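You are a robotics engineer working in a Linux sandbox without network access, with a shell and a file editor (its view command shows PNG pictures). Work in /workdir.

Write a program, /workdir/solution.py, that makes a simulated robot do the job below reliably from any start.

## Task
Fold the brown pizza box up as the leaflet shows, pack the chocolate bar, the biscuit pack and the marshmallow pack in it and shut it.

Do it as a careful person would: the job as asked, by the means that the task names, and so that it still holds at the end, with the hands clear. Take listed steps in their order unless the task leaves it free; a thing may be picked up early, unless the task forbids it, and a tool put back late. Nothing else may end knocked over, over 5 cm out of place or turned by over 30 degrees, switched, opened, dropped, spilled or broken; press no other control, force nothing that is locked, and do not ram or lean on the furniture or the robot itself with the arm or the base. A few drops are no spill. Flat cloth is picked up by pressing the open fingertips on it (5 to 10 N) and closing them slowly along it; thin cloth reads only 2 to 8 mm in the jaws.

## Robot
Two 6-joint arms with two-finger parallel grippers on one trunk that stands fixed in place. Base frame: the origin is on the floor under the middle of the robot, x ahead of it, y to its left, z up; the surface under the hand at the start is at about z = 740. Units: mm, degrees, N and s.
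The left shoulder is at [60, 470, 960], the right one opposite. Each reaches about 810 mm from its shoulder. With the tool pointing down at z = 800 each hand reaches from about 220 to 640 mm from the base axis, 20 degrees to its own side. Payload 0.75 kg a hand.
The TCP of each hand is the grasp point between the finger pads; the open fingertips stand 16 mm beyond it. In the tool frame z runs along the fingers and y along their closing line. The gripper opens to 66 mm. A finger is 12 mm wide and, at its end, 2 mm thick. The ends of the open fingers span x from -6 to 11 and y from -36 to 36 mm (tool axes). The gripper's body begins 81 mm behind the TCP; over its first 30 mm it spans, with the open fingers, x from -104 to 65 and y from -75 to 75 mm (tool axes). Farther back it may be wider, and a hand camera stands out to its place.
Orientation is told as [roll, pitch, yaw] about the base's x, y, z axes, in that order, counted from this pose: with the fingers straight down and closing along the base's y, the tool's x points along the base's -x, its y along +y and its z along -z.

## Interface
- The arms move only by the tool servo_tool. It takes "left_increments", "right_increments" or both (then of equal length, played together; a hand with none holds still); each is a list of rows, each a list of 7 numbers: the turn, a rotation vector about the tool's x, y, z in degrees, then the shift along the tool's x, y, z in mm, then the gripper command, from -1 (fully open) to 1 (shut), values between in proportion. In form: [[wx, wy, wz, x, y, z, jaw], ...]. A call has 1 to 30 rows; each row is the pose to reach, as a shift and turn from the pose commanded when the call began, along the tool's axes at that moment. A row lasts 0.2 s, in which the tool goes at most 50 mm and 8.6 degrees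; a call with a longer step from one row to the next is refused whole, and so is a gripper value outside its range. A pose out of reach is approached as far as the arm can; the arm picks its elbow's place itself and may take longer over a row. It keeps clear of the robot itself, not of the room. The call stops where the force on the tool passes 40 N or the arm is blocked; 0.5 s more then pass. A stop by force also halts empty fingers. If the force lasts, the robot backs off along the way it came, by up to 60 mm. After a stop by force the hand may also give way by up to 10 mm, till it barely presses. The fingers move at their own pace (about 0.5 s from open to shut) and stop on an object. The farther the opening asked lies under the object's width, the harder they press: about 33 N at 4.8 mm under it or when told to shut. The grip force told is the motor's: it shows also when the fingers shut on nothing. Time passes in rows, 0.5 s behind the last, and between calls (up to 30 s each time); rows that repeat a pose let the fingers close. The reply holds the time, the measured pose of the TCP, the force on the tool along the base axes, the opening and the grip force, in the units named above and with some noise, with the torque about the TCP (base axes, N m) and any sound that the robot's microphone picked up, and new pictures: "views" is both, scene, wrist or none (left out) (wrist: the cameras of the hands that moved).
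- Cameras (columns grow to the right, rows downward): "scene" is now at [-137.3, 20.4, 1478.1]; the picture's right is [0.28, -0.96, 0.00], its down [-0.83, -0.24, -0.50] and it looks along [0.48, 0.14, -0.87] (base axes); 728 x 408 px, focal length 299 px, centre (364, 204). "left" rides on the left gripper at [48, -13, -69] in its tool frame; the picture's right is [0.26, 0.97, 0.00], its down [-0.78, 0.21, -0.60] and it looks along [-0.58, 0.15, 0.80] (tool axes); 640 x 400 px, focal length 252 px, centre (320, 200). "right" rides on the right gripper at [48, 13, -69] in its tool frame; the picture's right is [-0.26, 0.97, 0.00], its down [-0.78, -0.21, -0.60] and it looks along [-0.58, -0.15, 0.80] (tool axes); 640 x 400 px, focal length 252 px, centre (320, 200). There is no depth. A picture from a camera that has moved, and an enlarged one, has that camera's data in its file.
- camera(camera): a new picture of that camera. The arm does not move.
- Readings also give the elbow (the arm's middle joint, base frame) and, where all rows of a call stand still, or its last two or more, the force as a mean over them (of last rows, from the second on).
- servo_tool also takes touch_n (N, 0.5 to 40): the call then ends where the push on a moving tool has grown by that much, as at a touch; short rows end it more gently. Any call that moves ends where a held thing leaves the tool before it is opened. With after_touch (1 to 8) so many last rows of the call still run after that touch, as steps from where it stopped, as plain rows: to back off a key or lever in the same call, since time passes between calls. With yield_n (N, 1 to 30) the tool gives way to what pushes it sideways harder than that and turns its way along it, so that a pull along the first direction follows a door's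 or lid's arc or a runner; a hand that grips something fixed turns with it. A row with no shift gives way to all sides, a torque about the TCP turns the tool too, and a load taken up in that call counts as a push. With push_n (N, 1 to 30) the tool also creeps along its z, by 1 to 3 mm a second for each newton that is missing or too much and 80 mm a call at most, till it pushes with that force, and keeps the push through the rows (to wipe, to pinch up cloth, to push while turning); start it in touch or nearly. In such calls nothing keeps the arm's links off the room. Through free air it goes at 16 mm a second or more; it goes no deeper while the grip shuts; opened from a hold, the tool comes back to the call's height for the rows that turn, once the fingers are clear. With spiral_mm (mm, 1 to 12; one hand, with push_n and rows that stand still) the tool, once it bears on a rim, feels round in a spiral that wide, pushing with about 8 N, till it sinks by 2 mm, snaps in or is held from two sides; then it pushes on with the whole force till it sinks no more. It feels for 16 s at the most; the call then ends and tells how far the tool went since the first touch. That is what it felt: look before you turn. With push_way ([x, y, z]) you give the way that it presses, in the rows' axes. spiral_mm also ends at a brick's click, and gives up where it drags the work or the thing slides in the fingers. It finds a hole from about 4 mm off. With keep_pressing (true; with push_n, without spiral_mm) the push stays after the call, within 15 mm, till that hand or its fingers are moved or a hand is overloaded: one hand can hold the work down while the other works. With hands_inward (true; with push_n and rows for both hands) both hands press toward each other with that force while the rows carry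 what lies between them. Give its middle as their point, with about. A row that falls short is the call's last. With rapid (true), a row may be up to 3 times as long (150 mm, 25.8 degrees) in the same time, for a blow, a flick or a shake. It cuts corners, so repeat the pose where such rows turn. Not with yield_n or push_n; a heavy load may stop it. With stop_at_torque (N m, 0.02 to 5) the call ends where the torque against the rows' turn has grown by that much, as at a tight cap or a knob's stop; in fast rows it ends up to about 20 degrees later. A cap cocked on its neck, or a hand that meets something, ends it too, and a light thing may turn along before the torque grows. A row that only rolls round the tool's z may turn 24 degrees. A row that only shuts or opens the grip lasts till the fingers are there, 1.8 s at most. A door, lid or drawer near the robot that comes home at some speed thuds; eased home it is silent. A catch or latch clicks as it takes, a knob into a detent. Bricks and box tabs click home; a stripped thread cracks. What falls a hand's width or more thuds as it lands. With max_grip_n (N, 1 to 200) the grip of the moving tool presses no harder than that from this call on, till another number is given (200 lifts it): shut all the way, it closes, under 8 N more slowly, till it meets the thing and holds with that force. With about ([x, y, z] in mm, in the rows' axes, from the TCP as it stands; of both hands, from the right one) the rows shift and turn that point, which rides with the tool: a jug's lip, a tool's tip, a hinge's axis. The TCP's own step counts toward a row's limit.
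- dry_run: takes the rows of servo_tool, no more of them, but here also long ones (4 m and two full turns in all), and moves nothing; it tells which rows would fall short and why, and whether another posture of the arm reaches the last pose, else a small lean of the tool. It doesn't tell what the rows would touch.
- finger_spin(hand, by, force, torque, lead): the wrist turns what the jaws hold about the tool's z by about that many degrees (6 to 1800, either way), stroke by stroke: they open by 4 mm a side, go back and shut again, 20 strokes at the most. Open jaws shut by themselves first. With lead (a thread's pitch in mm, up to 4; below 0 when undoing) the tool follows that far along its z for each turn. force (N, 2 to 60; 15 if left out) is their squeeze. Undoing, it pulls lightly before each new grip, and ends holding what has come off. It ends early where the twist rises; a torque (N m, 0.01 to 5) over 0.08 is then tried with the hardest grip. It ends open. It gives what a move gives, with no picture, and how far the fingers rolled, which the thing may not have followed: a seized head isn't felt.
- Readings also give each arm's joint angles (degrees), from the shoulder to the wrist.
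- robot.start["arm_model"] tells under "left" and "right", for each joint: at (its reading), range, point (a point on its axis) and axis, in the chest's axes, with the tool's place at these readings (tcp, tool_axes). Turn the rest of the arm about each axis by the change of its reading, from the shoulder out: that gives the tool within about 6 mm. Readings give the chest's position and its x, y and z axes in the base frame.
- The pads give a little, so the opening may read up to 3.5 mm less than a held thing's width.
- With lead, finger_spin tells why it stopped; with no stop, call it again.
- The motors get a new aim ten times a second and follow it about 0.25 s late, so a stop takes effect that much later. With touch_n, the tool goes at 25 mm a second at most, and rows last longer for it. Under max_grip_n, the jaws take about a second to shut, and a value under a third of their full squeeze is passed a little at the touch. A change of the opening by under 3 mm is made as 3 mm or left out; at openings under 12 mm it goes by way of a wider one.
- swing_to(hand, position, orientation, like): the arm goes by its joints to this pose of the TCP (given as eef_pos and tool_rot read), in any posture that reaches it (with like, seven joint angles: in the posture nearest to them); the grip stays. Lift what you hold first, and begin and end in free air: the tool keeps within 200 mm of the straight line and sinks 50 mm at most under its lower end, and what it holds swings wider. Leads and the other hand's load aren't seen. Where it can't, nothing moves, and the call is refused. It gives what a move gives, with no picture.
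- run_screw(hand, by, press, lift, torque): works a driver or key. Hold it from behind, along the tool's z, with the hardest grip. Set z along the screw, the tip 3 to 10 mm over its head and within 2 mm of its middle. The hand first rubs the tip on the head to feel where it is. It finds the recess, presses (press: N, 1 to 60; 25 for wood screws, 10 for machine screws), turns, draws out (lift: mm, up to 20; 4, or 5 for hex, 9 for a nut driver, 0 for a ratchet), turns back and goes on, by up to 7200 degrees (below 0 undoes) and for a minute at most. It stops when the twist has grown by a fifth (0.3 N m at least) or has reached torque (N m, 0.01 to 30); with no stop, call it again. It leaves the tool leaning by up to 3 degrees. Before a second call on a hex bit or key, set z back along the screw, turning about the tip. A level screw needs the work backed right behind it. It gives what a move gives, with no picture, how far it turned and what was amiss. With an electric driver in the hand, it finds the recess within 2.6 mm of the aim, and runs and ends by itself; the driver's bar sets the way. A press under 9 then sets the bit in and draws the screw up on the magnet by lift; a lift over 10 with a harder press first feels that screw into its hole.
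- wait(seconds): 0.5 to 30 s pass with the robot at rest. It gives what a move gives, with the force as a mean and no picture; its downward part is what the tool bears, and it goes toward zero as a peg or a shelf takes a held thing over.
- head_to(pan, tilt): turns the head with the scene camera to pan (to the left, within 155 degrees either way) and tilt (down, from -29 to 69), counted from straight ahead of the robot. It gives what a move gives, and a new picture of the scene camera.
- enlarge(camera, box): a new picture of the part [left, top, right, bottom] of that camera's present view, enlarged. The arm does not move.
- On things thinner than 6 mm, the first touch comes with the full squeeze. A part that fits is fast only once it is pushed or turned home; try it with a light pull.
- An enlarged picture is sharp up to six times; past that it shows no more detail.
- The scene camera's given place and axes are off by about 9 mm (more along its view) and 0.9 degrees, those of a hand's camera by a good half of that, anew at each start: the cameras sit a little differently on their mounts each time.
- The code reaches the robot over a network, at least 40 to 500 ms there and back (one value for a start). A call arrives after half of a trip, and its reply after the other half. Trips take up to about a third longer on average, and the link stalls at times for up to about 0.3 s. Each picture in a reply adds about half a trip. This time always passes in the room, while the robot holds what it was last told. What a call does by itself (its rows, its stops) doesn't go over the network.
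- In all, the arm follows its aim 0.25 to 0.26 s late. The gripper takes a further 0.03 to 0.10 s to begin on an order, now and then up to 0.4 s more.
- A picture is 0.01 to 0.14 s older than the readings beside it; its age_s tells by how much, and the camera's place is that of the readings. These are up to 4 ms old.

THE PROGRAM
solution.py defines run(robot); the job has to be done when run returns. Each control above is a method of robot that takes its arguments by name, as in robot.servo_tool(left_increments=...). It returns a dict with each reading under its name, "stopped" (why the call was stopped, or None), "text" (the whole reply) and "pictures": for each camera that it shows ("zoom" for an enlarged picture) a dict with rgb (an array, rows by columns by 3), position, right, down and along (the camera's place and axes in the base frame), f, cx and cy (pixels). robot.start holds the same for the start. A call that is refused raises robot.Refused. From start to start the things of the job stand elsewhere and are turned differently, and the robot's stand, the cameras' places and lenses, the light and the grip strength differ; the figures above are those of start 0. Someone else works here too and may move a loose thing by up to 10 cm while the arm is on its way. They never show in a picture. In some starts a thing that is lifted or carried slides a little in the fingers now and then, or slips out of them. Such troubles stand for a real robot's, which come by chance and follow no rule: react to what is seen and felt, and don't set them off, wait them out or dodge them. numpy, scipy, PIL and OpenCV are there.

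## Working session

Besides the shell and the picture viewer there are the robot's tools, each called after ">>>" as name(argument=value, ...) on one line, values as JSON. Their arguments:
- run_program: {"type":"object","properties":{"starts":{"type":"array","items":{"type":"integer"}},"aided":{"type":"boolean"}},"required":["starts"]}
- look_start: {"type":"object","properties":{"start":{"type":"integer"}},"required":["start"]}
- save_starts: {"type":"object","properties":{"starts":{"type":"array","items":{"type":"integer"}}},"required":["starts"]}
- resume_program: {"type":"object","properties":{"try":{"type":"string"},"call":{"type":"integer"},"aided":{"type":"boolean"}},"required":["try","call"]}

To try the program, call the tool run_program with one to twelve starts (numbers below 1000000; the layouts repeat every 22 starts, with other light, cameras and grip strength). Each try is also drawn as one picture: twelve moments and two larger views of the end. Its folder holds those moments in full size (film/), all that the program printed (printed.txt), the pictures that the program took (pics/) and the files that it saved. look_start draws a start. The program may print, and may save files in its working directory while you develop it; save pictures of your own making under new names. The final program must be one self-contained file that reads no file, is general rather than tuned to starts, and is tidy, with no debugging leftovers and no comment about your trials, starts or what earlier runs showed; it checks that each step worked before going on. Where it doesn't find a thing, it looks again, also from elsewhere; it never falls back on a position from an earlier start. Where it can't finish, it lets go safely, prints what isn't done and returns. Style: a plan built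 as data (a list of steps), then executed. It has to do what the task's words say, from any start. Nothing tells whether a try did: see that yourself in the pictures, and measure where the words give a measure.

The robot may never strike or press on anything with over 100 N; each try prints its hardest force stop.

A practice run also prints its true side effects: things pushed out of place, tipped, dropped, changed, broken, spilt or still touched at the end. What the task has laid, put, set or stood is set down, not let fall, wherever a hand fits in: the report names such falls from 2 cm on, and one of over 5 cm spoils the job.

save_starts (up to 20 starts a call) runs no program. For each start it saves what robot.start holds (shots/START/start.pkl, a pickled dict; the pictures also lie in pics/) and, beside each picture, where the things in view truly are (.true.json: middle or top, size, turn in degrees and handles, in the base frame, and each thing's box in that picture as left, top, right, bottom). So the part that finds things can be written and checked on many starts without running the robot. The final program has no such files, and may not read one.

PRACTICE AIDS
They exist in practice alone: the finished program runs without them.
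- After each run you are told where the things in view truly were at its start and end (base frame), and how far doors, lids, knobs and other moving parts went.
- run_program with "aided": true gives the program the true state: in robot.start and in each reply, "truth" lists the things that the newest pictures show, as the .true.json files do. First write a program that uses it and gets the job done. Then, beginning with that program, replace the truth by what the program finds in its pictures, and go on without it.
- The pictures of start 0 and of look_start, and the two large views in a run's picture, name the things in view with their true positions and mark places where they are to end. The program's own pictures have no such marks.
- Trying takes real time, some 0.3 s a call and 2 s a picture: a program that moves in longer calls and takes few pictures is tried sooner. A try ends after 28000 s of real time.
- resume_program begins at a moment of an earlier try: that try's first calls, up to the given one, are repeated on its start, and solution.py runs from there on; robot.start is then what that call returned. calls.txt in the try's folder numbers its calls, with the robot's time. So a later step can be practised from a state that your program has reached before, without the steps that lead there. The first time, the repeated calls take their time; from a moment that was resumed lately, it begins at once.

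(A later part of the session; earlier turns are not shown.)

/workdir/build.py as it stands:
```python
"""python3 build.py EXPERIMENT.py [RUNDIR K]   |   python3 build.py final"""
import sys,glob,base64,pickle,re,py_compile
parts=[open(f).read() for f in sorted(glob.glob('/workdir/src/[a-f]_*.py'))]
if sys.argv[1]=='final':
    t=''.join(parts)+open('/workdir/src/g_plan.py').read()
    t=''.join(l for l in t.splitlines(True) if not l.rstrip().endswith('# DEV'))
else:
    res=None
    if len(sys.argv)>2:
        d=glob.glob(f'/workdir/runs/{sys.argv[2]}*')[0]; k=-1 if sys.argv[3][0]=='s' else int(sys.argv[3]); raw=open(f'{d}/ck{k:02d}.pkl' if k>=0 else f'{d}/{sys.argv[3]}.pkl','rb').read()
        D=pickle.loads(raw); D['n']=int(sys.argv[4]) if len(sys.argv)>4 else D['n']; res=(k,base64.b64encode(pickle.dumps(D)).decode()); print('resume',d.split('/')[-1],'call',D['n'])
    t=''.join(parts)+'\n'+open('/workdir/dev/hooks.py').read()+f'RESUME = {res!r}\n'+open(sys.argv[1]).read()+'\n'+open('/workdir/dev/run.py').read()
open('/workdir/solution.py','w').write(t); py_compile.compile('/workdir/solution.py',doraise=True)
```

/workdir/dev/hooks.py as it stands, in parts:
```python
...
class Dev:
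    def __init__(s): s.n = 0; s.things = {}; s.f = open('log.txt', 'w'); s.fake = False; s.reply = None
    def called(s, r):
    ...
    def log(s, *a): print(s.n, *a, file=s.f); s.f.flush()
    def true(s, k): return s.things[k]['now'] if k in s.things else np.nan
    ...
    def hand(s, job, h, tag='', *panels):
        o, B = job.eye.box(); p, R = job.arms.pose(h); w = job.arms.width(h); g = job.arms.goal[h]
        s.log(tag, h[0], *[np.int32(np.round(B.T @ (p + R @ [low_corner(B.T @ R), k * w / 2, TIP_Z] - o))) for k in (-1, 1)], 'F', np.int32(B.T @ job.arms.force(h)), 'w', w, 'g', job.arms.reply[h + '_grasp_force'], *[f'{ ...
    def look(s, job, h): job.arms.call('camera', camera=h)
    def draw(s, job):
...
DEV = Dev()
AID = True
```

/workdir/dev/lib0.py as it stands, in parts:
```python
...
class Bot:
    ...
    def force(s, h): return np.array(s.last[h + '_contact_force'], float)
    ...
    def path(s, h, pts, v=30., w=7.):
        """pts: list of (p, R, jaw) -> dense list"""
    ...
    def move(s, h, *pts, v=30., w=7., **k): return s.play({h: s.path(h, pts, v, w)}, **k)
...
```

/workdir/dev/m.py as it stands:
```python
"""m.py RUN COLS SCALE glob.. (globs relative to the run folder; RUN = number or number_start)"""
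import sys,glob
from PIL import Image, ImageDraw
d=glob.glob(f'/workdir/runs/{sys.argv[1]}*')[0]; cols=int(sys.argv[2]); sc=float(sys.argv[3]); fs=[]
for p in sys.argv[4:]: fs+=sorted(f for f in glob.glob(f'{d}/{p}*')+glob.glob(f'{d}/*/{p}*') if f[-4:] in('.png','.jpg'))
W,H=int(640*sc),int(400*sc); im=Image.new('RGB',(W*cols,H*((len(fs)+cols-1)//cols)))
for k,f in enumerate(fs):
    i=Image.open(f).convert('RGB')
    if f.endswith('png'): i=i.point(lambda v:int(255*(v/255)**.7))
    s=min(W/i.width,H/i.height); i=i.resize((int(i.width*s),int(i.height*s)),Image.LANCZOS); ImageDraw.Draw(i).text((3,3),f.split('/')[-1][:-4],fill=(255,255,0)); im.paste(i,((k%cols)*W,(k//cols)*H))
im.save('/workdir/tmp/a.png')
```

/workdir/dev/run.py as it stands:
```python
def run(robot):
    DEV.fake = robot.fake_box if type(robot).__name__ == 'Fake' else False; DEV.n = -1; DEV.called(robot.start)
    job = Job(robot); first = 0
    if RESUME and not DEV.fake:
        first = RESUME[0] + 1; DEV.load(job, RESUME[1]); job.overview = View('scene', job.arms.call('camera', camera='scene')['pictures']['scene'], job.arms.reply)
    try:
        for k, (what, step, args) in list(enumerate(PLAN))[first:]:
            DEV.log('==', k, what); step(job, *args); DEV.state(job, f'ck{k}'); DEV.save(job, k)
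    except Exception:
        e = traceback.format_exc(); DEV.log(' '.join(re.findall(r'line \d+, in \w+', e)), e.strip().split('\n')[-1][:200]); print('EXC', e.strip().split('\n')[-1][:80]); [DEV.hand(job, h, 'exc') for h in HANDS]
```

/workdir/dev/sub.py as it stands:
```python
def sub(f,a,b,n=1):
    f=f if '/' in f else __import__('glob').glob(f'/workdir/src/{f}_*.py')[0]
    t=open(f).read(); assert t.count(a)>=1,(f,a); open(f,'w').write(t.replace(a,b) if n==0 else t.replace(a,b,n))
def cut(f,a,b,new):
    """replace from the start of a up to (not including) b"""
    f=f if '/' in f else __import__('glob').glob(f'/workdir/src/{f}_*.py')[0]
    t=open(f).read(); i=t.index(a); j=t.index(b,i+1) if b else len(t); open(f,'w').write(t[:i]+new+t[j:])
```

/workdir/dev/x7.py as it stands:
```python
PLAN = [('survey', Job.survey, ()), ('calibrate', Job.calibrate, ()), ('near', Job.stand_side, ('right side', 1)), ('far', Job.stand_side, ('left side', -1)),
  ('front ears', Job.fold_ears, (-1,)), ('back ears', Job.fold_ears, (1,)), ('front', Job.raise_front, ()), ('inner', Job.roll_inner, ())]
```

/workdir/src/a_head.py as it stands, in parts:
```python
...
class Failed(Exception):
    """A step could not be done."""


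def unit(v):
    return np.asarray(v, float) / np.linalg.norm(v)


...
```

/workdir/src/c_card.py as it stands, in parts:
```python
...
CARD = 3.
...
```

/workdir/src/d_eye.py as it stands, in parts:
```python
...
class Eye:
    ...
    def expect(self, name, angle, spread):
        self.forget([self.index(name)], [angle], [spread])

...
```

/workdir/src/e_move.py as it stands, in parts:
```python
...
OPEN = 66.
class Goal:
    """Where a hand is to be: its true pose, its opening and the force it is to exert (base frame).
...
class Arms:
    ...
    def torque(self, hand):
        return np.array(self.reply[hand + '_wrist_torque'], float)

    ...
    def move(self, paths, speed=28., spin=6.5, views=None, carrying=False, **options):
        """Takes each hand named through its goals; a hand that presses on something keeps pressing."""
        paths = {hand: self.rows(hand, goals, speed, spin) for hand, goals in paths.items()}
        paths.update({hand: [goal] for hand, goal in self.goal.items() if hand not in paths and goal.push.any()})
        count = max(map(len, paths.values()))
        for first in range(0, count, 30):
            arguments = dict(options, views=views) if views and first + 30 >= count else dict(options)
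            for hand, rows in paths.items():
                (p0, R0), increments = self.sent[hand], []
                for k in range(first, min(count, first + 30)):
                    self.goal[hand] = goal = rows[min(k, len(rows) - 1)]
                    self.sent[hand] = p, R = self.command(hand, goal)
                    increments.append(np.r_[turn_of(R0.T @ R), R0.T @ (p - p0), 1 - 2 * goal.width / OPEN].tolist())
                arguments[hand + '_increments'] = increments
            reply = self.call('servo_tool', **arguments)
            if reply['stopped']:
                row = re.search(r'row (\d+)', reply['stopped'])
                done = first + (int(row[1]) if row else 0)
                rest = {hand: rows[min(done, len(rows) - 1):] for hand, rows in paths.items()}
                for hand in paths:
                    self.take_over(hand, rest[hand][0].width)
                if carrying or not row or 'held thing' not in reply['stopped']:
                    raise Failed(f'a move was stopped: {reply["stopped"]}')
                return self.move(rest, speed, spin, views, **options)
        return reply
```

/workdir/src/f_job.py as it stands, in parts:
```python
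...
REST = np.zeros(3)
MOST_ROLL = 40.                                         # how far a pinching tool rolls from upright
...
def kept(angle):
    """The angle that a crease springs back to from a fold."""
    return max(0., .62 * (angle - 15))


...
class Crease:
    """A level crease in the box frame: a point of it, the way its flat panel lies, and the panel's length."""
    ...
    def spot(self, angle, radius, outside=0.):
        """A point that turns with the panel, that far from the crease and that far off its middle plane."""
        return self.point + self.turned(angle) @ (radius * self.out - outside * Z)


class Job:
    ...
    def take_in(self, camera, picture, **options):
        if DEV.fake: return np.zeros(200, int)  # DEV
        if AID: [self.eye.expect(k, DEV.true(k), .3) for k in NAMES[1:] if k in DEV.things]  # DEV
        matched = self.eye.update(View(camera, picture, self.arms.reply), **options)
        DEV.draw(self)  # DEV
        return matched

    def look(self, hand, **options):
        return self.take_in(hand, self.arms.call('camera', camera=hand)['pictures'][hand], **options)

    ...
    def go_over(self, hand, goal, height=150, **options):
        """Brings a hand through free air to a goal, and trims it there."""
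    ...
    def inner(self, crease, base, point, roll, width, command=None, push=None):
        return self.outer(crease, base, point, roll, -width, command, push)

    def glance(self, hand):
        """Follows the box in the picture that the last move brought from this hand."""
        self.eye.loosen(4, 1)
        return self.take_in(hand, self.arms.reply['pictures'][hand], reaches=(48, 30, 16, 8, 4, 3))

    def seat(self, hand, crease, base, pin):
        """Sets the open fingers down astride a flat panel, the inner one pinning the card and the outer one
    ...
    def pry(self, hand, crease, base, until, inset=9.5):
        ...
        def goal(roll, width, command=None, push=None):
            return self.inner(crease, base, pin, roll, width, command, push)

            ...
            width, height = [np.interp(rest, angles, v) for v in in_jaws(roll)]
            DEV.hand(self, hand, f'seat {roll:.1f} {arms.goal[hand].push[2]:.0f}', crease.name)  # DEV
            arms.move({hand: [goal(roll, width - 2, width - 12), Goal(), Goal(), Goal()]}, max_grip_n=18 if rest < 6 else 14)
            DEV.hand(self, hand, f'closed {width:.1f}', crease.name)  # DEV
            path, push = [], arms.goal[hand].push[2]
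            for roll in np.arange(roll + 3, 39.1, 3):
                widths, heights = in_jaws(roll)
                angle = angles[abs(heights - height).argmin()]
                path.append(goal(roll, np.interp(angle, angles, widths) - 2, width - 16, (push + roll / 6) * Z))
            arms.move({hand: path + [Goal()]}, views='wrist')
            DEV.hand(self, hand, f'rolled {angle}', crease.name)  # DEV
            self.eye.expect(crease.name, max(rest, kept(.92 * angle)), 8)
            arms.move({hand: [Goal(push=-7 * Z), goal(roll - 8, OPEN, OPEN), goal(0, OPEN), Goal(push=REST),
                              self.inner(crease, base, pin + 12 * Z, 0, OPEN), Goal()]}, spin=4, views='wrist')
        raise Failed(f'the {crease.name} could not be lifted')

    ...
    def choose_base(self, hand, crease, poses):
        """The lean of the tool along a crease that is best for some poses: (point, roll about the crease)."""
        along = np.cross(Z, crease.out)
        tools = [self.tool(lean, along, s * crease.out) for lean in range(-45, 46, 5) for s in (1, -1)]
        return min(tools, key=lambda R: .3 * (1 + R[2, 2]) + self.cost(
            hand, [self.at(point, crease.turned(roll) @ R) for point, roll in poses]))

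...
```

```bash
cd /workdir && ./L 048 150 | grep -v -e seat -e closed -e 'rest'
```

```text
10 == 2 near
20 STOP stopped in row 11 (right hand): the force on the tool passed its limit at 44 N (the readings are from after the stop); t
20 line 1018, in run line 872, in stand_side line 855, in stand line 798, in pry line 538, in move <run_path>.Failed: a move was stopped: stopped in r
20 exc l [77 -413 241] [50 -473 241] F [0 0 1] w 66.0 g 0.0
20 exc r [138 41 25] [86 38 2] F [-1 -1 0] w 57.1 g 0.1
```

```bash
cd /workdir && python3 - <<'E'
import sys; sys.path.insert(0,'dev')
from sub import *
sub('f',"(push + roll / 6) * Z))","push * np.interp(roll, (3, 27), (1, .62)) * Z))")
sub('f',"""            arms.move({hand: path + [Goal()]}, views='wrist')
            DEV.hand(self, hand, f'rolled {angle}', crease.name)  # DEV
            self.eye.expect(crease.name, max(rest, kept(.92 * angle)), 8)
            arms.move({hand: [Goal(push=-7 * Z), goal(roll - 8, OPEN, OPEN), goal(0, OPEN), Goal(push=REST),
                              self.inner(crease, base, pin + 12 * Z, 0, OPEN), Goal()]}, spin=4, views='wrist')
""","""            back = [Goal(push=-7 * Z), goal(roll - 8, OPEN, OPEN), goal(0, OPEN), Goal(push=REST)]
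            if not arms.attempt({hand: path + [Goal()]}):
                back = [Goal(width=OPEN), Goal()]
            if AID: DEV.look(self, hand)  # DEV
            DEV.hand(self, hand, f'rolled {angle}', crease.name)  # DEV
            self.eye.expect(crease.name, max(rest, kept(.92 * angle)), 8)
            arms.move({hand: back + [self.inner(crease, base, pin + 12 * Z, 0, OPEN), Goal()]}, spin=4, views='wrist')
""")
sub('e',"""                    raise Failed(f'a move was stopped: {reply["stopped"]}')
                return self.move(rest, speed, spin, views, **options)
        return reply
""","""                    raise Stopped(f'a move was stopped: {reply["stopped"]}')
                return self.move(rest, speed, spin, views, **options)
        return reply

    def attempt(self, paths, **options):
        \"\"\"A move that may well be stopped; tells whether it ran to its end.\"\"\"
        try:
            return bool(self.move(paths, **options))
        except Stopped:
            return False
""")
sub('a','''    """A step could not be done."""
''','''    """A step could not be done."""


class Stopped(Failed):
    """A move ended early."""
''')
E
python3 build.py dev/x7.py 029 1
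```

```text
resume 029_start14 call 9
```

>>> resume_program(try="029_start14", call=9, aided=true)

```text
start 14: the program ran to its end; ended at 294 s after 145 calls; force stops 0; side effects: none; picture: runs/049_start14/film.png
truly, at the start (base frame, mm): brown pizza box middle [388.0, -53.0, 741.0], turned -176.0 degrees; chocolate bar middle [351.0, 333.0, 748.0], turned -100.0 degrees; brown pizza box inside top [388.0, -54.0, 743.0], turned -176.0 degrees; biscuit pack middle [461.0, 275.0, 751.0], turned -115.0 degrees; marshmallow pack middle [577.0, 292.0, 751.0], turned 71.0 degrees; brown pizza box right side middle [271.0, -61.0, 741.0], turned to 0.0 degrees (shut 90.0, open 0.0); brown pizza box right back ear middle [280.0, -183.0, 741.0], turned to 0.0 degrees (shut 90.0, open 0.0); brown pizza box right front ear middle [262.0, 61.0, 741.0], turned to -0.0 degrees (shut 90.0, open 0.0); brown pizza box front wall middle [379.0, 69.0, 741.0], turned to -0.0 degrees (shut 90.0, open 0.0); brown pizza box back wall middle [397.0, -174.0, 741.0], turned to -0.0 degrees (shut 90.0, open 0.0); brown pizza box wall top middle [376.0, 98.0, 741.0], turned to -0.0 degrees (shut 90.0, open 0.0); brown pizza box inner wall middle [374.0, 127.0, 741.0], turned to 0.0 degrees (shut 90.0, open 0.0); brown pizza box left side middle [505.0, -44.0, 741.0], turned to 0.0 degrees (shut 90.0, open 0.0); brown pizza box right lid wing middle [299.0, -303.0, 741.0], turned to 0.0 degrees (shut 90.0, open 0.0); brown pizza box left back ear middle [514.0, -165.0, 741.0], turned to 0.0 degrees (shut 90.0, open 0.0); brown pizza box left front ear middle [495.0, 78.0, 741.0], turned to -0.0 degrees (shut 90.0, open 0.0)
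truly, at the end (base frame, mm): brown pizza box middle [363.0, -32.0, 742.0], turned 178.0 degrees; chocolate bar middle [351.0, 333.0, 748.0], turned -100.0 degrees; brown pizza box inside top [363.0, -34.0, 743.0], turned 178.0 degrees; biscuit pack middle [461.0, 275.0, 751.0], turned -115.0 degrees; marshmallow pack middle [577.0, 292.0, 751.0], turned 71.0 degrees; brown pizza box left side middle [480.0, -37.0, 742.0], turned to 0.1 degrees (shut 90.0, open 0.0); brown pizza box left back ear middle [475.0, -158.0, 742.0], turned to 0.2 degrees (shut 90.0, open 0.0); brown pizza box back wall middle [358.0, -154.0, 742.0], turned to 0.0 degrees (shut 90.0, open 0.0); brown pizza box left front ear middle [484.0, 86.0, 742.0], turned to 0.4 degrees (shut 90.0, open 0.0); brown pizza box left lid wing middle [461.0, -279.0, 742.0], turned to 0.5 degrees (shut 90.0, open 0.0); brown pizza box front wall middle [367.0, 90.0, 742.0], turned to 0.3 degrees (shut 90.0, open 0.0); brown pizza box right side middle [270.0, -29.0, 767.0], turned to 88.5 degrees (shut 90.0, open 0.0); brown pizza box lid middle [354.0, -271.0, 741.0], turned to -0.0 degrees (shut 90.0, open 0.0); brown pizza box right back ear middle [258.0, -149.0, 767.0], turned to -17.2 degrees (shut 90.0, open 0.0); brown pizza box wall top middle [368.0, 119.0, 742.0], turned to 0.2 degrees (shut 90.0, open 0.0); brown pizza box inner wall middle [369.0, 147.0, 742.0], turned to 0.1 degrees (shut 90.0, open 0.0)
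truly, parts that move: brown pizza box right side turns from 90 (shut) to 0 (open) degrees: 0 at the start, 0 to 150 on the way, 88.5 at the end; brown pizza box right back ear turns from 90 (shut) to 0 (open) degrees: 0 at the start, -35.6 to 0 on the way, -17.2 at the end; brown pizza box right front ear turns from 90 (shut) to 0 (open) degrees: -0 at the start, -35.1 to -0 on the way, -17 at the end; brown pizza box front wall turns from 90 (shut) to 0 (open) degrees: -0 at the start, -0 to 0.4 on the way, 0.3 at the end; brown pizza box back wall turns from 90 (shut) to 0 (open) degrees: -0 at the start, -0 to 0.2 on the way, 0 at the end; brown pizza box wall top turns from 90 (shut) to 0 (open) degrees: -0 at the start, -0 to 0.2 on the way, 0.2 at the end; brown pizza box inner wall turns from 90 (shut) to 0 (open) degrees: 0 at the start, 0 to 0.1 on the way, 0.1 at the end; brown pizza box left side turns from 90 (shut) to 0 (open) degrees: 0 at the start, 0 to 1.4 on the way, 0.1 at the end
EXC <run_path>.Failed: the left side could not be lifted
```

```bash
cd /workdir && ./L 049 150 | grep -v -e seat -e closed -e 'rest'
```

```text
10 == 2 near
21 rolled 45.0 r [124 40 27] [90 40 1] F [5 3 15] w 43.0 g 0.2 rs 2.5
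33 rolled 48.0 r [131 39 30] [93 38 1] F [9 7 20] w 47.5 g 11.8 rs 40.4
41 rolled 63.0 r [127 39 30] [91 38 2] F [9 7 20] w 45.9 g 11.6 rs 56.8
43 pinched r [96 31 45] [89 31 45] F [3 3 1] w 6.2 g 14.8 rs 66.3
45 bent 130 r [66 35 31] [64 35 30] F [4 2 1] w 2.0 g 31.8 rs 127.7
47 bent 157 r [57 34 22] [53 34 19] F [5 5 19] w 4.5 g 11.6 rs 142.2
48 excess 3.5 r [57 34 22] [53 34 19] F [5 5 19] w 4.5 g 11.6 rs 142.7
50 excess 2.1 r [55 34 21] [51 34 17] F [2 2 21] w 5.1 g 11.1 rs 145.2
52 excess 1.2 r [55 34 20] [50 34 16] F [0 1 21] w 5.7 g 11.2 rs 146.9
54 excess 0.3 r [54 34 19] [49 34 15] F [2 1 22] w 6.0 g 9.9 rs 148.5
56 held r [54 34 18] [49 34 14] F [0 0 21] w 6.2 g 11.1 rs 150.0 rfe -35.1 lfe -0.0
58 bent 125 r [70 34 31] [67 34 30] F [-4 -2 -2] w 2.5 g 8.7 rs 124.0
60 bent 90 r [93 34 39] [91 34 39] F [-3 -3 -2] w 1.8 g 32.2 rs 90.1
63 ck2 box [401.2 -45.8 184.2] 0.99 [398.0, -42.0, 742.0] 185.0 0 rs 89~0/89 rfe -17~0/-17 rbe -17~0/-17 ls 1~0/1
63 == 3 far
74 rolled 47.0 r [-84 42 1] [-120 42 27] F [-1 -1 12] w 44.6 g 0.0 ls 0.1
83 rolled 46.0 r [-84 42 0] [-121 42 26] F [-2 0 9] w 44.5 g 0.0 ls 0.1
93 rolled 45.0 r [-83 41 0] [-119 42 26] F [0 0 14] w 44.5 g 0.0 ls 0.1
104 rolled 45.0 r [-83 41 0] [-119 41 26] F [0 0 12] w 44.2 g 0.0 ls 0.2
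118 rolled 45.0 r [-84 42 1] [-119 42 27] F [-1 0 14] w 44.1 g 0.1 ls 0.1
130 rolled 45.0 r [-84 42 0] [-119 42 26] F [0 0 16] w 43.7 g 0.0 ls 0.0
142 rolled 45.0 r [-84 42 1] [-119 43 26] F [-3 -2 12] w 43.9 g 0.0 ls 0.1
153 rolled 45.0 r [-84 43 0] [-120 43 26] F [0 1 15] w 43.6 g 0.1 ls 0.0
154 line 1031, in run line 885, in stand_side line 868, in stand line 816, in pry <run_path>.Failed: the left side could not be lifted
154 exc l [94 -394 242] [73 -456 242] F [0 0 0] w 66.0 g 0.0
154 exc r [-80 35 13] [-146 35 12] F [-4 -2 -4] w 66.0 g 0.0
```

```bash
cd /workdir && ./L 049 150 | grep -e seat -e closed -e 'rest' | head -24; ls runs/049*/ | grep fit; ls runs/049*/pics | grep png | tr '\n' ' '
```

```text
11 rest 0 r [149 36 21] [83 35 21] F [0 0 2] w 66.0 g 0.0 rs 0.0
18 seat -1.3 -46 r [150 41 -1] [84 39 0] F [-2 -3 22] w 66.0 g 0.0 rs 0.0
19 closed 61.1 r [145 42 -1] [87 40 0] F [0 0 24] w 58.2 g 17.4 rs 0.4
22 rest 2 r [150 35 17] [84 35 17] F [-2 -3 -3] w 65.5 g 0.0 rs 2.5
30 seat -1.6 -47 r [150 42 -2] [84 39 0] F [-4 -4 22] w 66.0 g 1.3 rs 2.5
31 closed 61.0 r [145 42 -1] [87 40 0] F [0 0 26] w 58.4 g 17.5 rs 2.8
34 rest 17 r [153 32 17] [87 32 18] F [-3 -2 -4] w 65.9 g 0.0 rs 16.9
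38 seat 0.0 -44 r [150 39 0] [84 36 0] F [-4 -5 19] w 66.0 g 0.4 rs 16.9
39 closed 59.2 r [140 40 0] [88 39 0] F [-1 -2 20] w 51.7 g 11.5 rs 16.8
42 rest 27 r [151 32 17] [85 32 17] F [-2 -3 -3] w 66.0 g 0.0 rs 27.3
64 rest 1 r [-85 32 28] [-151 32 29] F [0 0 1] w 65.8 g 0.1 ls 1.2
71 seat -1.3 -37 r [-78 36 -1] [-144 36 -3] F [-10 -5 22] w 65.4 g 0.0 ls 1.2
72 closed 61.0 r [-79 37 -1] [-139 38 -3] F [-8 -5 21] w 60.8 g 16.7 ls 1.1
75 rest 0 r [-79 36 11] [-145 36 10] F [-5 -2 -5] w 66.0 g 0.0 ls 0.1
80 seat -2.3 -35 r [-79 38 -1] [-145 36 -3] F [-10 -5 22] w 65.8 g 0.0 ls 0.1
81 closed 61.1 r [-83 38 -1] [-136 38 -3] F [-7 -3 21] w 52.6 g 12.9 ls 0.1
84 rest 0 r [-80 35 11] [-146 35 11] F [-6 -3 -3] w 65.8 g 0.0 ls 0.1
90 seat -1.8 -37 r [-80 38 -1] [-145 37 -3] F [-6 -3 24] w 65.5 g 0.0 ls 0.0
91 closed 61.1 r [-83 38 -1] [-135 38 -3] F [-3 -1 24] w 51.9 g 7.8 ls -0.0
94 rest 0 r [-80 35 9] [-145 35 8] F [-4 -2 -4] w 65.8 g 0.1 ls 0.1
101 seat -1.3 -35 r [-79 36 -1] [-145 36 -3] F [-6 -3 22] w 65.7 g 0.0 ls 0.1
102 closed 61.1 r [-82 37 -1] [-133 37 -3] F [0 -1 24] w 51.2 g 8.1 ls 0.1
105 rest 0 r [-95 32 11] [-160 29 10] F [-6 -3 -4] w 65.7 g 0.1 ls 0.2
115 seat -0.3 -39 r [-80 38 -1] [-145 40 -3] F [-3 -4 23] w 65.1 g 0.0 ls 0.2
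fit011_right.jpg
fit022_right.jpg
fit034_right.jpg
fit042_right.jpg
fit063_scene.jpg
fit064_right.jpg
fit075_right.jpg
fit084_right.jpg
fit094_right.jpg
fit105_right.jpg
fit119_right.jpg
fit131_right.jpg
fit143_right.jpg
016_scene.png 017_right.png 030_right.png 031_right.png 046_right.png 047_right.png 056_right.png 057_right.png 059_right.png 062_right.png 064_right.png 065_right.png 067_right.png 070_right.png 072_right.png 075_right.png 077_right.png 080_right.png 084_zoom.png 085_right.png 097_right.png 098_right.png 108_right.png 109_right.png 119_right.png 120_right.png 132_right.png 133_right.png 148_right.png 149_right.png 161_right.png 162_right.png 175_right.png 176_right.png 187_right.png 188_right.png 
```

```bash
cd /workdir && python3 dev/m.py 049 2 1 fit064 fit075 fit084 fit094 fit105 fit119
```

```text
(no output)
```

View /workdir/tmp/a.png

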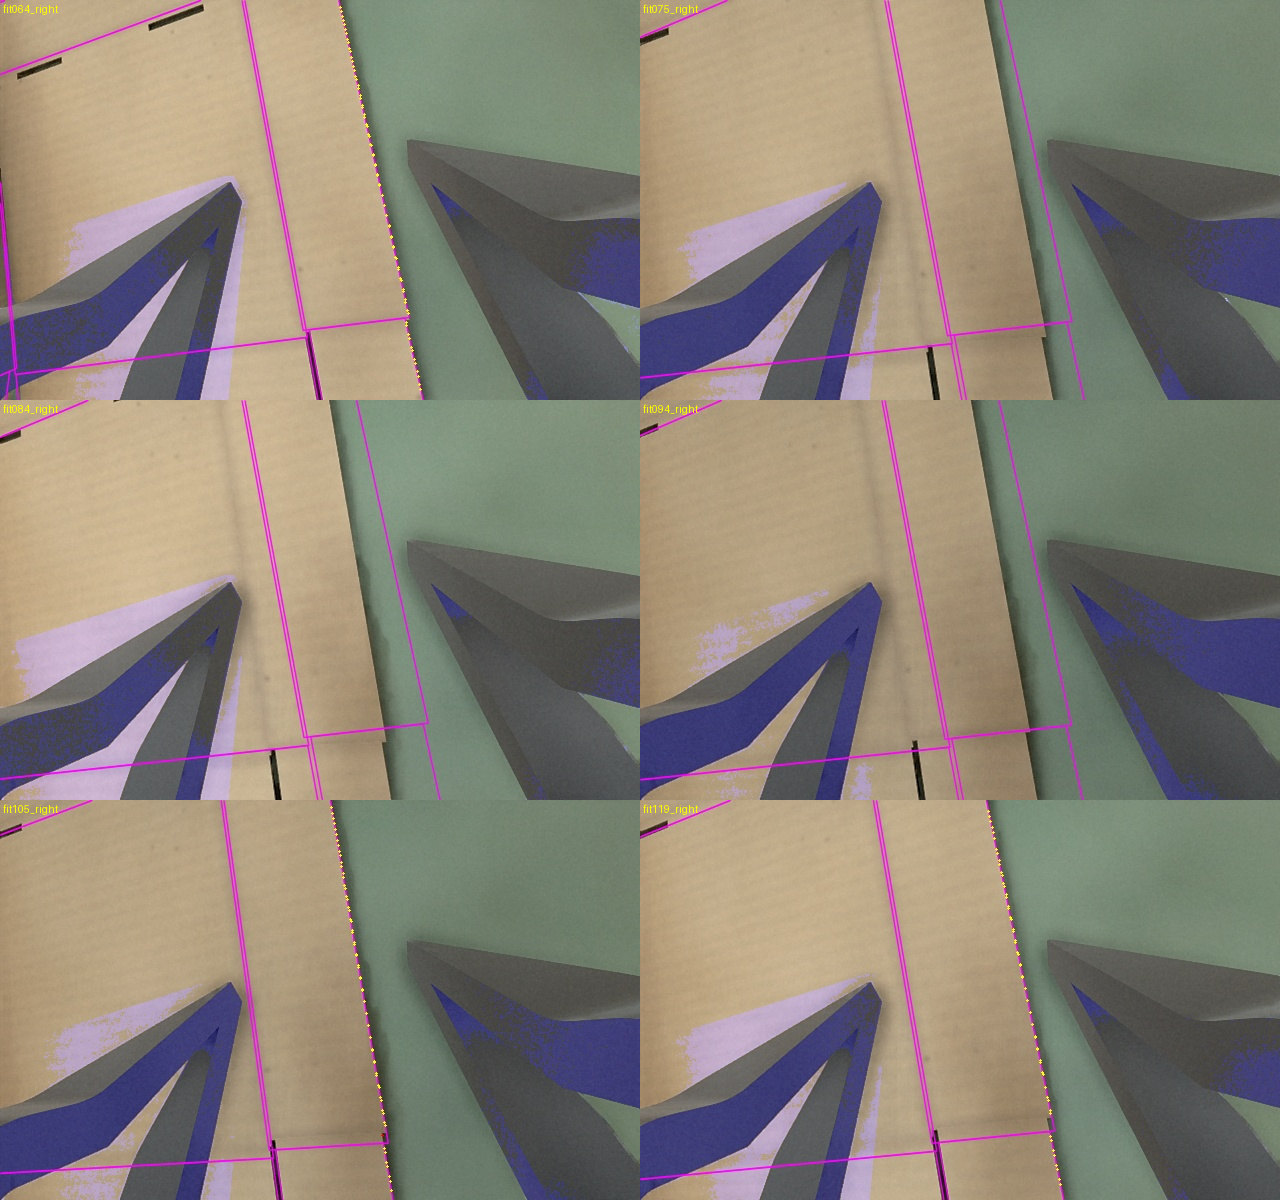

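```bash
cd /workdir && cat dev/x4.py; ./L 038 130 | head -24; ./L 049 150 | grep -e seat -e closed | tail -8
```

```text
def curve(self, name, sign, hand):
    arms, out = self.arms, sign * X
    if not DEV.fake:
        arms.take_over(hand, 30); self.eye.x[Eye.BOX] += [-1, 2, 0]
    crease = np.array([91.5 * sign, 45, 0]); axis = np.cross(out, Z); base = self.tool(15, -Y, X); finger = -np.sign(base[:, 1] @ out)
    pin = crease - 3 * out + CARD * Z
    def goal(roll, width, command=None, lift=0., push=None): return self.at(pin + lift * Z, turn(axis * roll) @ base, finger * width / 2, command, push)
    st = lambda t: DEV.hand(self, hand, t, name)
    def mv(*g, **k):
        for _ in range(3):
            try: return arms.move({hand: list(g)}, views='wrist', **k)
            except Failed: g = g[-3:]
    mv(goal(0, 30, 30, push=-12 * Z), Goal(), Goal())
    for t, dwell in ((0, 0), (10, 0), (20, 0), (20, 25), (20, 0), (35, 0), (50, 0)):
        mv(goal(0, 30, 30, push=-12 * Z), goal(0, 16, 16), goal(0, 3, 0), Goal(), Goal(), speed=5, max_grip_n=200)
        mv(goal(t, 3, push=-12 * Z), Goal(), Goal(), spin=3); st(('bent', t))
        if dwell: mv(*[Goal()] * 5 * dwell); st('dwelt')
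        mv(goal(0, 3, push=-12 * Z), Goal(), Goal(), spin=3); mv(goal(0, 30, 30, push=-12 * Z), goal(0, 45, 45), goal(0, 60, 60), Goal(), Goal()); st('rest')
    mv(*[Goal()] * 100); st('later')
PLAN = [('survey', Job.survey, ()), ('calibrate', Job.calibrate, ()), ('near', curve, ('right side', 1, 'right'))]
10 == 2 t
18 0 10 fit 1.00 [1.4 1.1 -0.3 -0.4 -0.7] r [-68.5 258.9 1.9] [-134. 259.1 -0.1] F [-7 -1 17] T [-3 -55 1] w 65.5 g 0.0 lw 0.0
19 closed r [-68.3 258.6 1.7] [-128.4 258.9 0.1] F [-5 -1 16] T [-20 -40 -1] w 60.1 g 8.5 lw 0.9
20 rolled r [-65.5 259.8 2. ] [-124.1 260.4 9.4] F [-4 -1 17] T [-16 -79 -2] w 59.1 g 8.9 lw 13.0
29 10 10 fit 1.00 [0.9 1. 0.7 -0.4 -0.6] r [-69.1 255.6 2.6] [-134.4 255.9 0.8] F [-2 -1 16] T [-3 -40 -8] w 65.3 g 0.1 lw 0.1
30 closed r [-68.7 256.1 2.6] [-128.8 256.4 0.9] F [-8 -3 16] T [-3 -59 2] w 60.1 g 8.8 lw 0.5
31 rolled r [-65.6 257.2 2.8] [-124.2 257.9 10.4] F [-6 -1 19] T [0 -92 11] w 59.1 g 8.1 lw 13.1
39 20 10 fit 0.97 [0.6 0.6 0.1 -1.1] r [-69.5 256.5 3.7] [-135.1 255.2 1.6] F [-6 0 14] T [-1 -39 29] w 65.7 g 0.0 lw 0.1
40 closed r [-69.1 256.5 3.7] [-128.9 256.1 1.6] F [-6 -1 14] T [-15 -54 17] w 59.8 g 9.1 lw 0.2
41 rolled r [-67.3 257.2 3.9] [-125.6 257.3 11.2] F [-4 0 15] T [-2 -74 24] w 58.8 g 7.5 lw 11.7
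49 35 10 fit 0.90 [0.7 0.2 -0.4 -0.9] r [-69. 257.2 5.2] [-134.4 256.1 3.1] F [-4 0 14] T [-18 -30 21] w 65.4 g 0.1 lw 0.0
50 closed r [-69.5 256.9 5. ] [-129.9 256.5 2.9] F [-6 0 14] T [-13 -24 24] w 60.5 g 8.6 lw 0.0
51 rolled r [-67.1 257.8 5.3] [-126.5 258.5 12.5] F [-4 0 16] T [-12 -76 31] w 59.8 g 8.0 lw 12.0
59 -10 10 fit 0.99 [0.8 0.6 0.6 -0.7] r [-69.7 264.9 2.6] [-134.9 264.7 0.2] F [-2 -2 15] T [-10 -27 -3] w 65.3 g 0.0 lw 0.0
60 closed r [-69.6 265. 2.7] [-129.5 264.8 0.6] F [-4 -1 14] T [-11 -29 -2] w 59.9 g 8.5 lw 0.5
61 rolled r [-66.7 266.3 2.7] [-125. 266.4 10.4] F [-1 -2 18] T [-11 -62 -2] w 58.8 g 9.2 lw 13.7
69 -20 10 fit 0.93 [0.6 0.6 0.3 -0.8] r [-70.3 264.4 3.4] [-135.5 264.9 1.1] F [-3 -1 14] T [-13 -23 -10] w 65.3 g 0.1 lw 0.0
70 closed r [-70.1 264.6 3.5] [-129.2 264.7 1.2] F [-3 -1 15] T [-12 -20 -1] w 59.1 g 9.0 lw 0.0
71 rolled r [-68.8 265.1 3.6] [-126.8 265.2 11.1] F [-4 -2 16] T [-8 -53 -13] w 58.5 g 9.0 lw 13.2
79 -35 10 fit 0.90 [0.6 0.9 0.1 -0.6] r [-71.1 263.8 4.5] [-136.8 264.7 2.3] F [-3 -1 16] T [-3 -25 -27] w 65.8 g 0.1 lw 0.0
80 closed r [-71.8 263.9 4.5] [-130. 263.9 2.3] F [-5 -2 15] T [0 -27 -8] w 58.2 g 9.2 lw 0.1
81 rolled r [-70.2 264.3 4.7] [-127.3 264. 11.8] F [-4 0 16] T [-10 -53 -16] w 57.5 g 8.8 lw 12.2
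89 0 10 fit 1.00 [1.1 1.3 1.1 -1. ] r [-71.2 260.5 1.9] [-136.3 260.7 -0.3] F [-7 -1 18] T [-5 -69 5] w 65.1 g 0.1 lw 0.0
90 closed r [-71.5 260.4 1.7] [-129.7 260.6 -0.3] F [-6 -1 18] T [-2 -62 5] w 58.2 g 8.6 lw 0.2
115 seat -0.3 -39 r [-80 38 -1] [-145 40 -3] F [-3 -4 23] w 65.1 g 0.0 ls 0.2
116 closed 61.0 r [-80 39 -1] [-140 41 -3] F [-3 -3 22] w 60.2 g 15.6 ls 0.4
127 seat -1.3 -39 r [-79 36 -2] [-145 36 -3] F [-10 -7 23] w 65.3 g 0.1 ls 0.1
128 closed 61.1 r [-80 38 -1] [-140 38 -3] F [-7 -5 24] w 59.9 g 17.9 ls 0.1
139 seat -1.3 -39 r [-80 37 -1] [-145 37 -3] F [-6 -6 22] w 65.4 g 0.0 ls 0.0
140 closed 61.1 r [-81 38 -1] [-141 39 -3] F [-4 -4 24] w 60.1 g 17.8 ls 0.0
150 seat -1.3 -38 r [-80 38 -1] [-145 38 -3] F [-8 -5 22] w 65.3 g 0.1 ls 0.1
151 closed 61.1 r [-80 39 -1] [-141 40 -3] F [-7 -3 24] w 60.3 g 18.3 ls 0.0
```

```bash
cd /workdir && python3 - <<'E'
import sys; sys.path.insert(0,'dev')
from sub import *
sub('f',"""        if AID: [self.eye.expect(k, DEV.true(k), .3)""","""        DEV.keep(self, camera, picture, options)  # DEV
        if AID: [self.eye.expect(k, DEV.true(k), .3)""")
sub('/workdir/dev/hooks.py',"    def look(s, job, h)","""    def keep(s, job, camera, picture, options):
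        pic = dict(picture, rgb=cv2.imencode('.png', np.asarray(picture['rgb']))[1])
        pickle.dump(dict(camera=camera, picture=pic, reply={k: v for k, v in job.arms.reply.items() if k not in ('pictures', 'truth')}, options=options, things=s.things,
                         eye={a: b for a, b in vars(job.eye).items() if a != 'last'}), open(f'v{s.n:03d}_{camera}.pkl', 'wb'))
    def look(s, job, h)""")
sub('/workdir/dev/hooks.py',"'F', np.int32(B.T @ job.arms.force(h)), 'w'","'F', np.int32(B.T @ job.arms.force(h)), *(['T', np.int32(100 * B.T @ job.arms.torque(h))] if s.torque else []), 'w'")
sub('/workdir/dev/hooks.py',"s.fake = False;","s.fake = s.torque = False;")
E
cat > dev/x9.py <<'E'
def exp(s):
    hand, crease, arms = 'right', Crease('left side', (-91.5, 35), -X, 51.5), s.arms; DEV.torque = True
    base = s.choose_base(hand, crease, [(crease.spot(0, 25), 0), (crease.spot(38, 25), 38), (crease.spot(157, 35), MOST_ROLL)]); DEV.log(base[:, 2], base[:, 0])
    pin = crease.point - 9.5 * crease.out + CARD / 2 * Z
    goal = lambda roll, width, command=None, push=None: s.inner(crease, base, pin, roll, width, command, push)
    for grip, top in ((18, 9), (13, 9), (8, 9), (10, 27)):
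        s.go_over(hand, s.inner(crease, base, pin + 20 * Z, 0, OPEN, OPEN), views='wrist'); s.glance(hand)
        roll = s.seat(hand, crease, base, pin)
        arms.move({hand: [goal(roll, 59, 49), Goal(), Goal(), Goal()]}, max_grip_n=grip, views='wrist'); DEV.hand(s, hand, f'G{grip} {roll:.1f}', crease.name)
        for r in np.arange(1.5, top + 1, 2.5 if top < 10 else 3):
            arms.move({hand: [goal(r, 59, 45, arms.goal[hand].push * .97), Goal()]}, views='wrist'); DEV.hand(s, hand, f'  {r}', crease.name)
        arms.move({hand: [goal(0, 59), Goal(push=-7 * Z), goal(0, OPEN, OPEN), Goal(), Goal(push=REST), s.inner(crease, base, pin + 20 * Z, 0, OPEN)]}, spin=4)
PLAN = [('exp', exp, ())]
E
python3 build.py dev/x9.py 049 s064
```

```text
resume 049_start14 call 64
```

>>> resume_program(try="049_start14", call=64, aided=true)

```text
start 14: the program ran to its end; ended at 238 s after 65 calls; force stops 0; side effects: none; picture: runs/050_start14/film.png
truly, at the start (base frame, mm): brown pizza box middle [388.0, -53.0, 741.0], turned -176.0 degrees; chocolate bar middle [351.0, 333.0, 748.0], turned -100.0 degrees; brown pizza box inside top [388.0, -54.0, 743.0], turned -176.0 degrees; biscuit pack middle [461.0, 275.0, 751.0], turned -115.0 degrees; marshmallow pack middle [577.0, 292.0, 751.0], turned 71.0 degrees; brown pizza box right side middle [271.0, -61.0, 741.0], turned to 0.0 degrees (shut 90.0, open 0.0); brown pizza box right back ear middle [280.0, -183.0, 741.0], turned to 0.0 degrees (shut 90.0, open 0.0); brown pizza box right front ear middle [262.0, 61.0, 741.0], turned to -0.0 degrees (shut 90.0, open 0.0); brown pizza box front wall middle [379.0, 69.0, 741.0], turned to -0.0 degrees (shut 90.0, open 0.0); brown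 pizza box back wall middle [397.0, -174.0, 741.0], turned to -0.0 degrees (shut 90.0, open 0.0); brown pizza box wall top middle [376.0, 98.0, 741.0], turned to -0.0 degrees (shut 90.0, open 0.0); brown pizza box inner wall middle [374.0, 127.0, 741.0], turned to 0.0 degrees (shut 90.0, open 0.0); brown pizza box left side middle [505.0, -44.0, 741.0], turned to 0.0 degrees (shut 90.0, open 0.0); brown pizza box right lid wing middle [299.0, -303.0, 741.0], turned to 0.0 degrees (shut 90.0, open 0.0); brown pizza box left back ear middle [514.0, -165.0, 741.0], turned to 0.0 degrees (shut 90.0, open 0.0); brown pizza box left front ear middle [495.0, 78.0, 741.0], turned to -0.0 degrees (shut 90.0, open 0.0)
truly, at the end (base frame, mm): brown pizza box middle [402.0, -40.0, 742.0], turned -176.0 degrees; chocolate bar middle [351.0, 333.0, 748.0], turned -100.0 degrees; brown pizza box inside top [402.0, -42.0, 743.0], turned -176.0 degrees; biscuit pack middle [461.0, 275.0, 751.0], turned -115.0 degrees; marshmallow pack middle [577.0, 292.0, 751.0], turned 71.0 degrees; brown pizza box left side middle [519.0, -33.0, 744.0], turned to 6.6 degrees (shut 90.0, open 0.0); brown pizza box left back ear middle [526.0, -155.0, 744.0], turned to 0.1 degrees (shut 90.0, open 0.0); brown pizza box back wall middle [410.0, -162.0, 742.0], turned to -0.0 degrees (shut 90.0, open 0.0); brown pizza box left front ear middle [511.0, 89.0, 745.0], turned to 0.4 degrees (shut 90.0, open 0.0); brown pizza box front wall middle [394.0, 82.0, 742.0], turned to 0.1 degrees (shut 90.0, open 0.0); brown pizza box right side middle [310.0, -46.0, 767.0], turned to 88.7 degrees (shut 90.0, open 0.0); brown pizza box left lid wing middle [524.0, -276.0, 742.0], turned to 0.5 degrees (shut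 90.0, open 0.0); brown pizza box right back ear middle [309.0, -167.0, 767.0], turned to -17.2 degrees (shut 90.0, open 0.0); brown pizza box wall top middle [392.0, 110.0, 742.0], turned to 0.0 degrees (shut 90.0, open 0.0); brown pizza box lid middle [417.0, -279.0, 741.0], turned to 0.0 degrees (shut 90.0, open 0.0); brown pizza box inner wall middle [391.0, 139.0, 742.0], turned to 0.0 degrees (shut 90.0, open 0.0)
truly, parts that move: brown pizza box right side turns from 90 (shut) to 0 (open) degrees: 0 at the start, 0 to 150 on the way, 88.7 at the end; brown pizza box right back ear turns from 90 (shut) to 0 (open) degrees: 0 at the start, -35.6 to 0 on the way, -17.2 at the end; brown pizza box right front ear turns from 90 (shut) to 0 (open) degrees: -0 at the start, -35.1 to -0 on the way, -17 at the end; brown pizza box front wall turns from 90 (shut) to 0 (open) degrees: -0 at the start, -0 to 0.4 on the way, 0.1 at the end; brown pizza box back wall turns from 90 (shut) to 0 (open) degrees: -0 at the start, -0 to 0.2 on the way, -0 at the end; brown pizza box wall top turns from 90 (shut) to 0 (open) degrees: -0 at the start, -0 to -0 on the way, 0 at the end; brown pizza box inner wall turns from 90 (shut) to 0 (open) degrees: 0 at the start, 0 to 0 on the way, 0 at the end; brown pizza box left side turns from 90 (shut) to 0 (open) degrees: 0 at the start, 0 to 26.9 on the way, 6.6 at the end
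```

```bash
cd /workdir && ./L 050 150
```

```text
65 == 0 exp
65 [0. -0.6 -0.8] [0. -0.8 0.6]
76 G18 -0.8 r [-80 40 -1] [-140 41 -3] F [-5 -3 22] T [-34 -57 -2] w 59.7 g 19.0 ls 1.1
77 1.5 r [-80 40 -1] [-140 41 -1] F [-7 -3 24] T [-12 -75 27] w 59.5 g 18.5 ls 3.4
78 4.0 r [-81 40 -1] [-140 41 1] F [-7 -2 23] T [-21 -81 19] w 59.3 g 17.8 ls 6.0
79 6.5 r [-81 40 -1] [-140 41 4] F [-4 -3 19] T [-9 -44 -2] w 58.8 g 15.2 ls 9.7
80 9.0 r [-86 40 -1] [-139 42 6] F [-8 -4 19] T [-22 -64 16] w 53.3 g 14.7 ls 11.5
90 G13 -1.8 r [-82 38 -1] [-143 38 -3] F [-12 -6 23] T [-16 -46 39] w 61.2 g 11.9 ls 1.2
91 1.5 r [-80 39 -1] [-141 40 -1] F [-7 -1 24] T [-14 -74 31] w 60.1 g 11.1 ls 3.6
92 4.0 r [-80 39 -1] [-140 40 2] F [-6 -1 22] T [-26 -82 30] w 60.1 g 10.8 ls 6.8
93 6.5 r [-80 39 -1] [-140 40 5] F [-4 -2 21] T [-8 -60 22] w 59.8 g 12.9 ls 9.8
94 9.0 r [-81 39 -1] [-140 40 7] F [-5 -1 20] T [-11 -76 28] w 59.5 g 12.0 ls 12.4
106 G8 -0.8 r [-80 38 -1] [-141 40 -3] F [-5 -4 23] T [-11 -27 -23] w 61.5 g 6.4 ls 1.2
107 1.5 r [-80 38 -1] [-141 39 -1] F [-8 -4 22] T [-13 -81 15] w 61.4 g 6.3 ls 3.2
108 4.0 r [-79 39 -1] [-140 40 2] F [-2 -1 22] T [-22 -61 -8] w 61.1 g 5.6 ls 6.4
109 6.5 r [-79 39 -1] [-140 41 4] F [-6 -3 22] T [-9 -79 17] w 61.0 g 5.1 ls 9.2
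110 9.0 r [-80 39 -1] [-140 41 7] F [-8 -3 20] T [-17 -85 21] w 60.7 g 9.0 ls 12.0
119 G10 -2.3 r [-80 38 -1] [-142 38 -3] F [-8 -6 19] T [-8 2 -13] w 61.8 g 8.1 ls 1.1
120 1.5 r [-79 39 -1] [-140 40 -1] F [-8 -5 23] T [-14 -77 40] w 61.0 g 8.5 ls 3.8
121 4.5 r [-80 39 -1] [-140 40 3] F [-9 -3 22] T [-11 -82 44] w 60.8 g 7.7 ls 7.6
122 7.5 r [-79 40 -1] [-139 41 5] F [-5 -2 21] T [-25 -88 18] w 60.5 g 9.3 ls 10.0
123 10.5 r [-79 40 -1] [-138 42 8] F [-5 -1 21] T [-29 -92 24] w 60.1 g 8.1 ls 13.3
124 13.5 r [-79 40 -1] [-137 42 11] F [-4 0 22] T [-14 -95 38] w 59.9 g 9.4 ls 16.8
125 16.5 r [-79 40 -1] [-137 42 15] F [-1 2 21] T [-8 -89 33] w 59.5 g 9.2 ls 20.9
126 19.5 r [-79 40 0] [-136 42 17] F [0 2 21] T [-12 -91 34] w 59.4 g 8.0 ls 24.0
127 22.5 r [-79 40 0] [-134 42 20] F [2 3 22] T [-22 -93 15] w 58.9 g 8.4 ls 26.9
128 25.5 r [-82 39 0] [-123 40 18] F [4 2 19] T [-25 -43 4] w 44.3 g 0.0 ls 8.3
129 ck0 box [388.5 -46.3 182.5] 1.0 [402.0, -40.0, 742.0] 184.0 0 rs 89~0/89 rfe -17~0/-17 rbe -17~0/-17 ls 1~0/7
```

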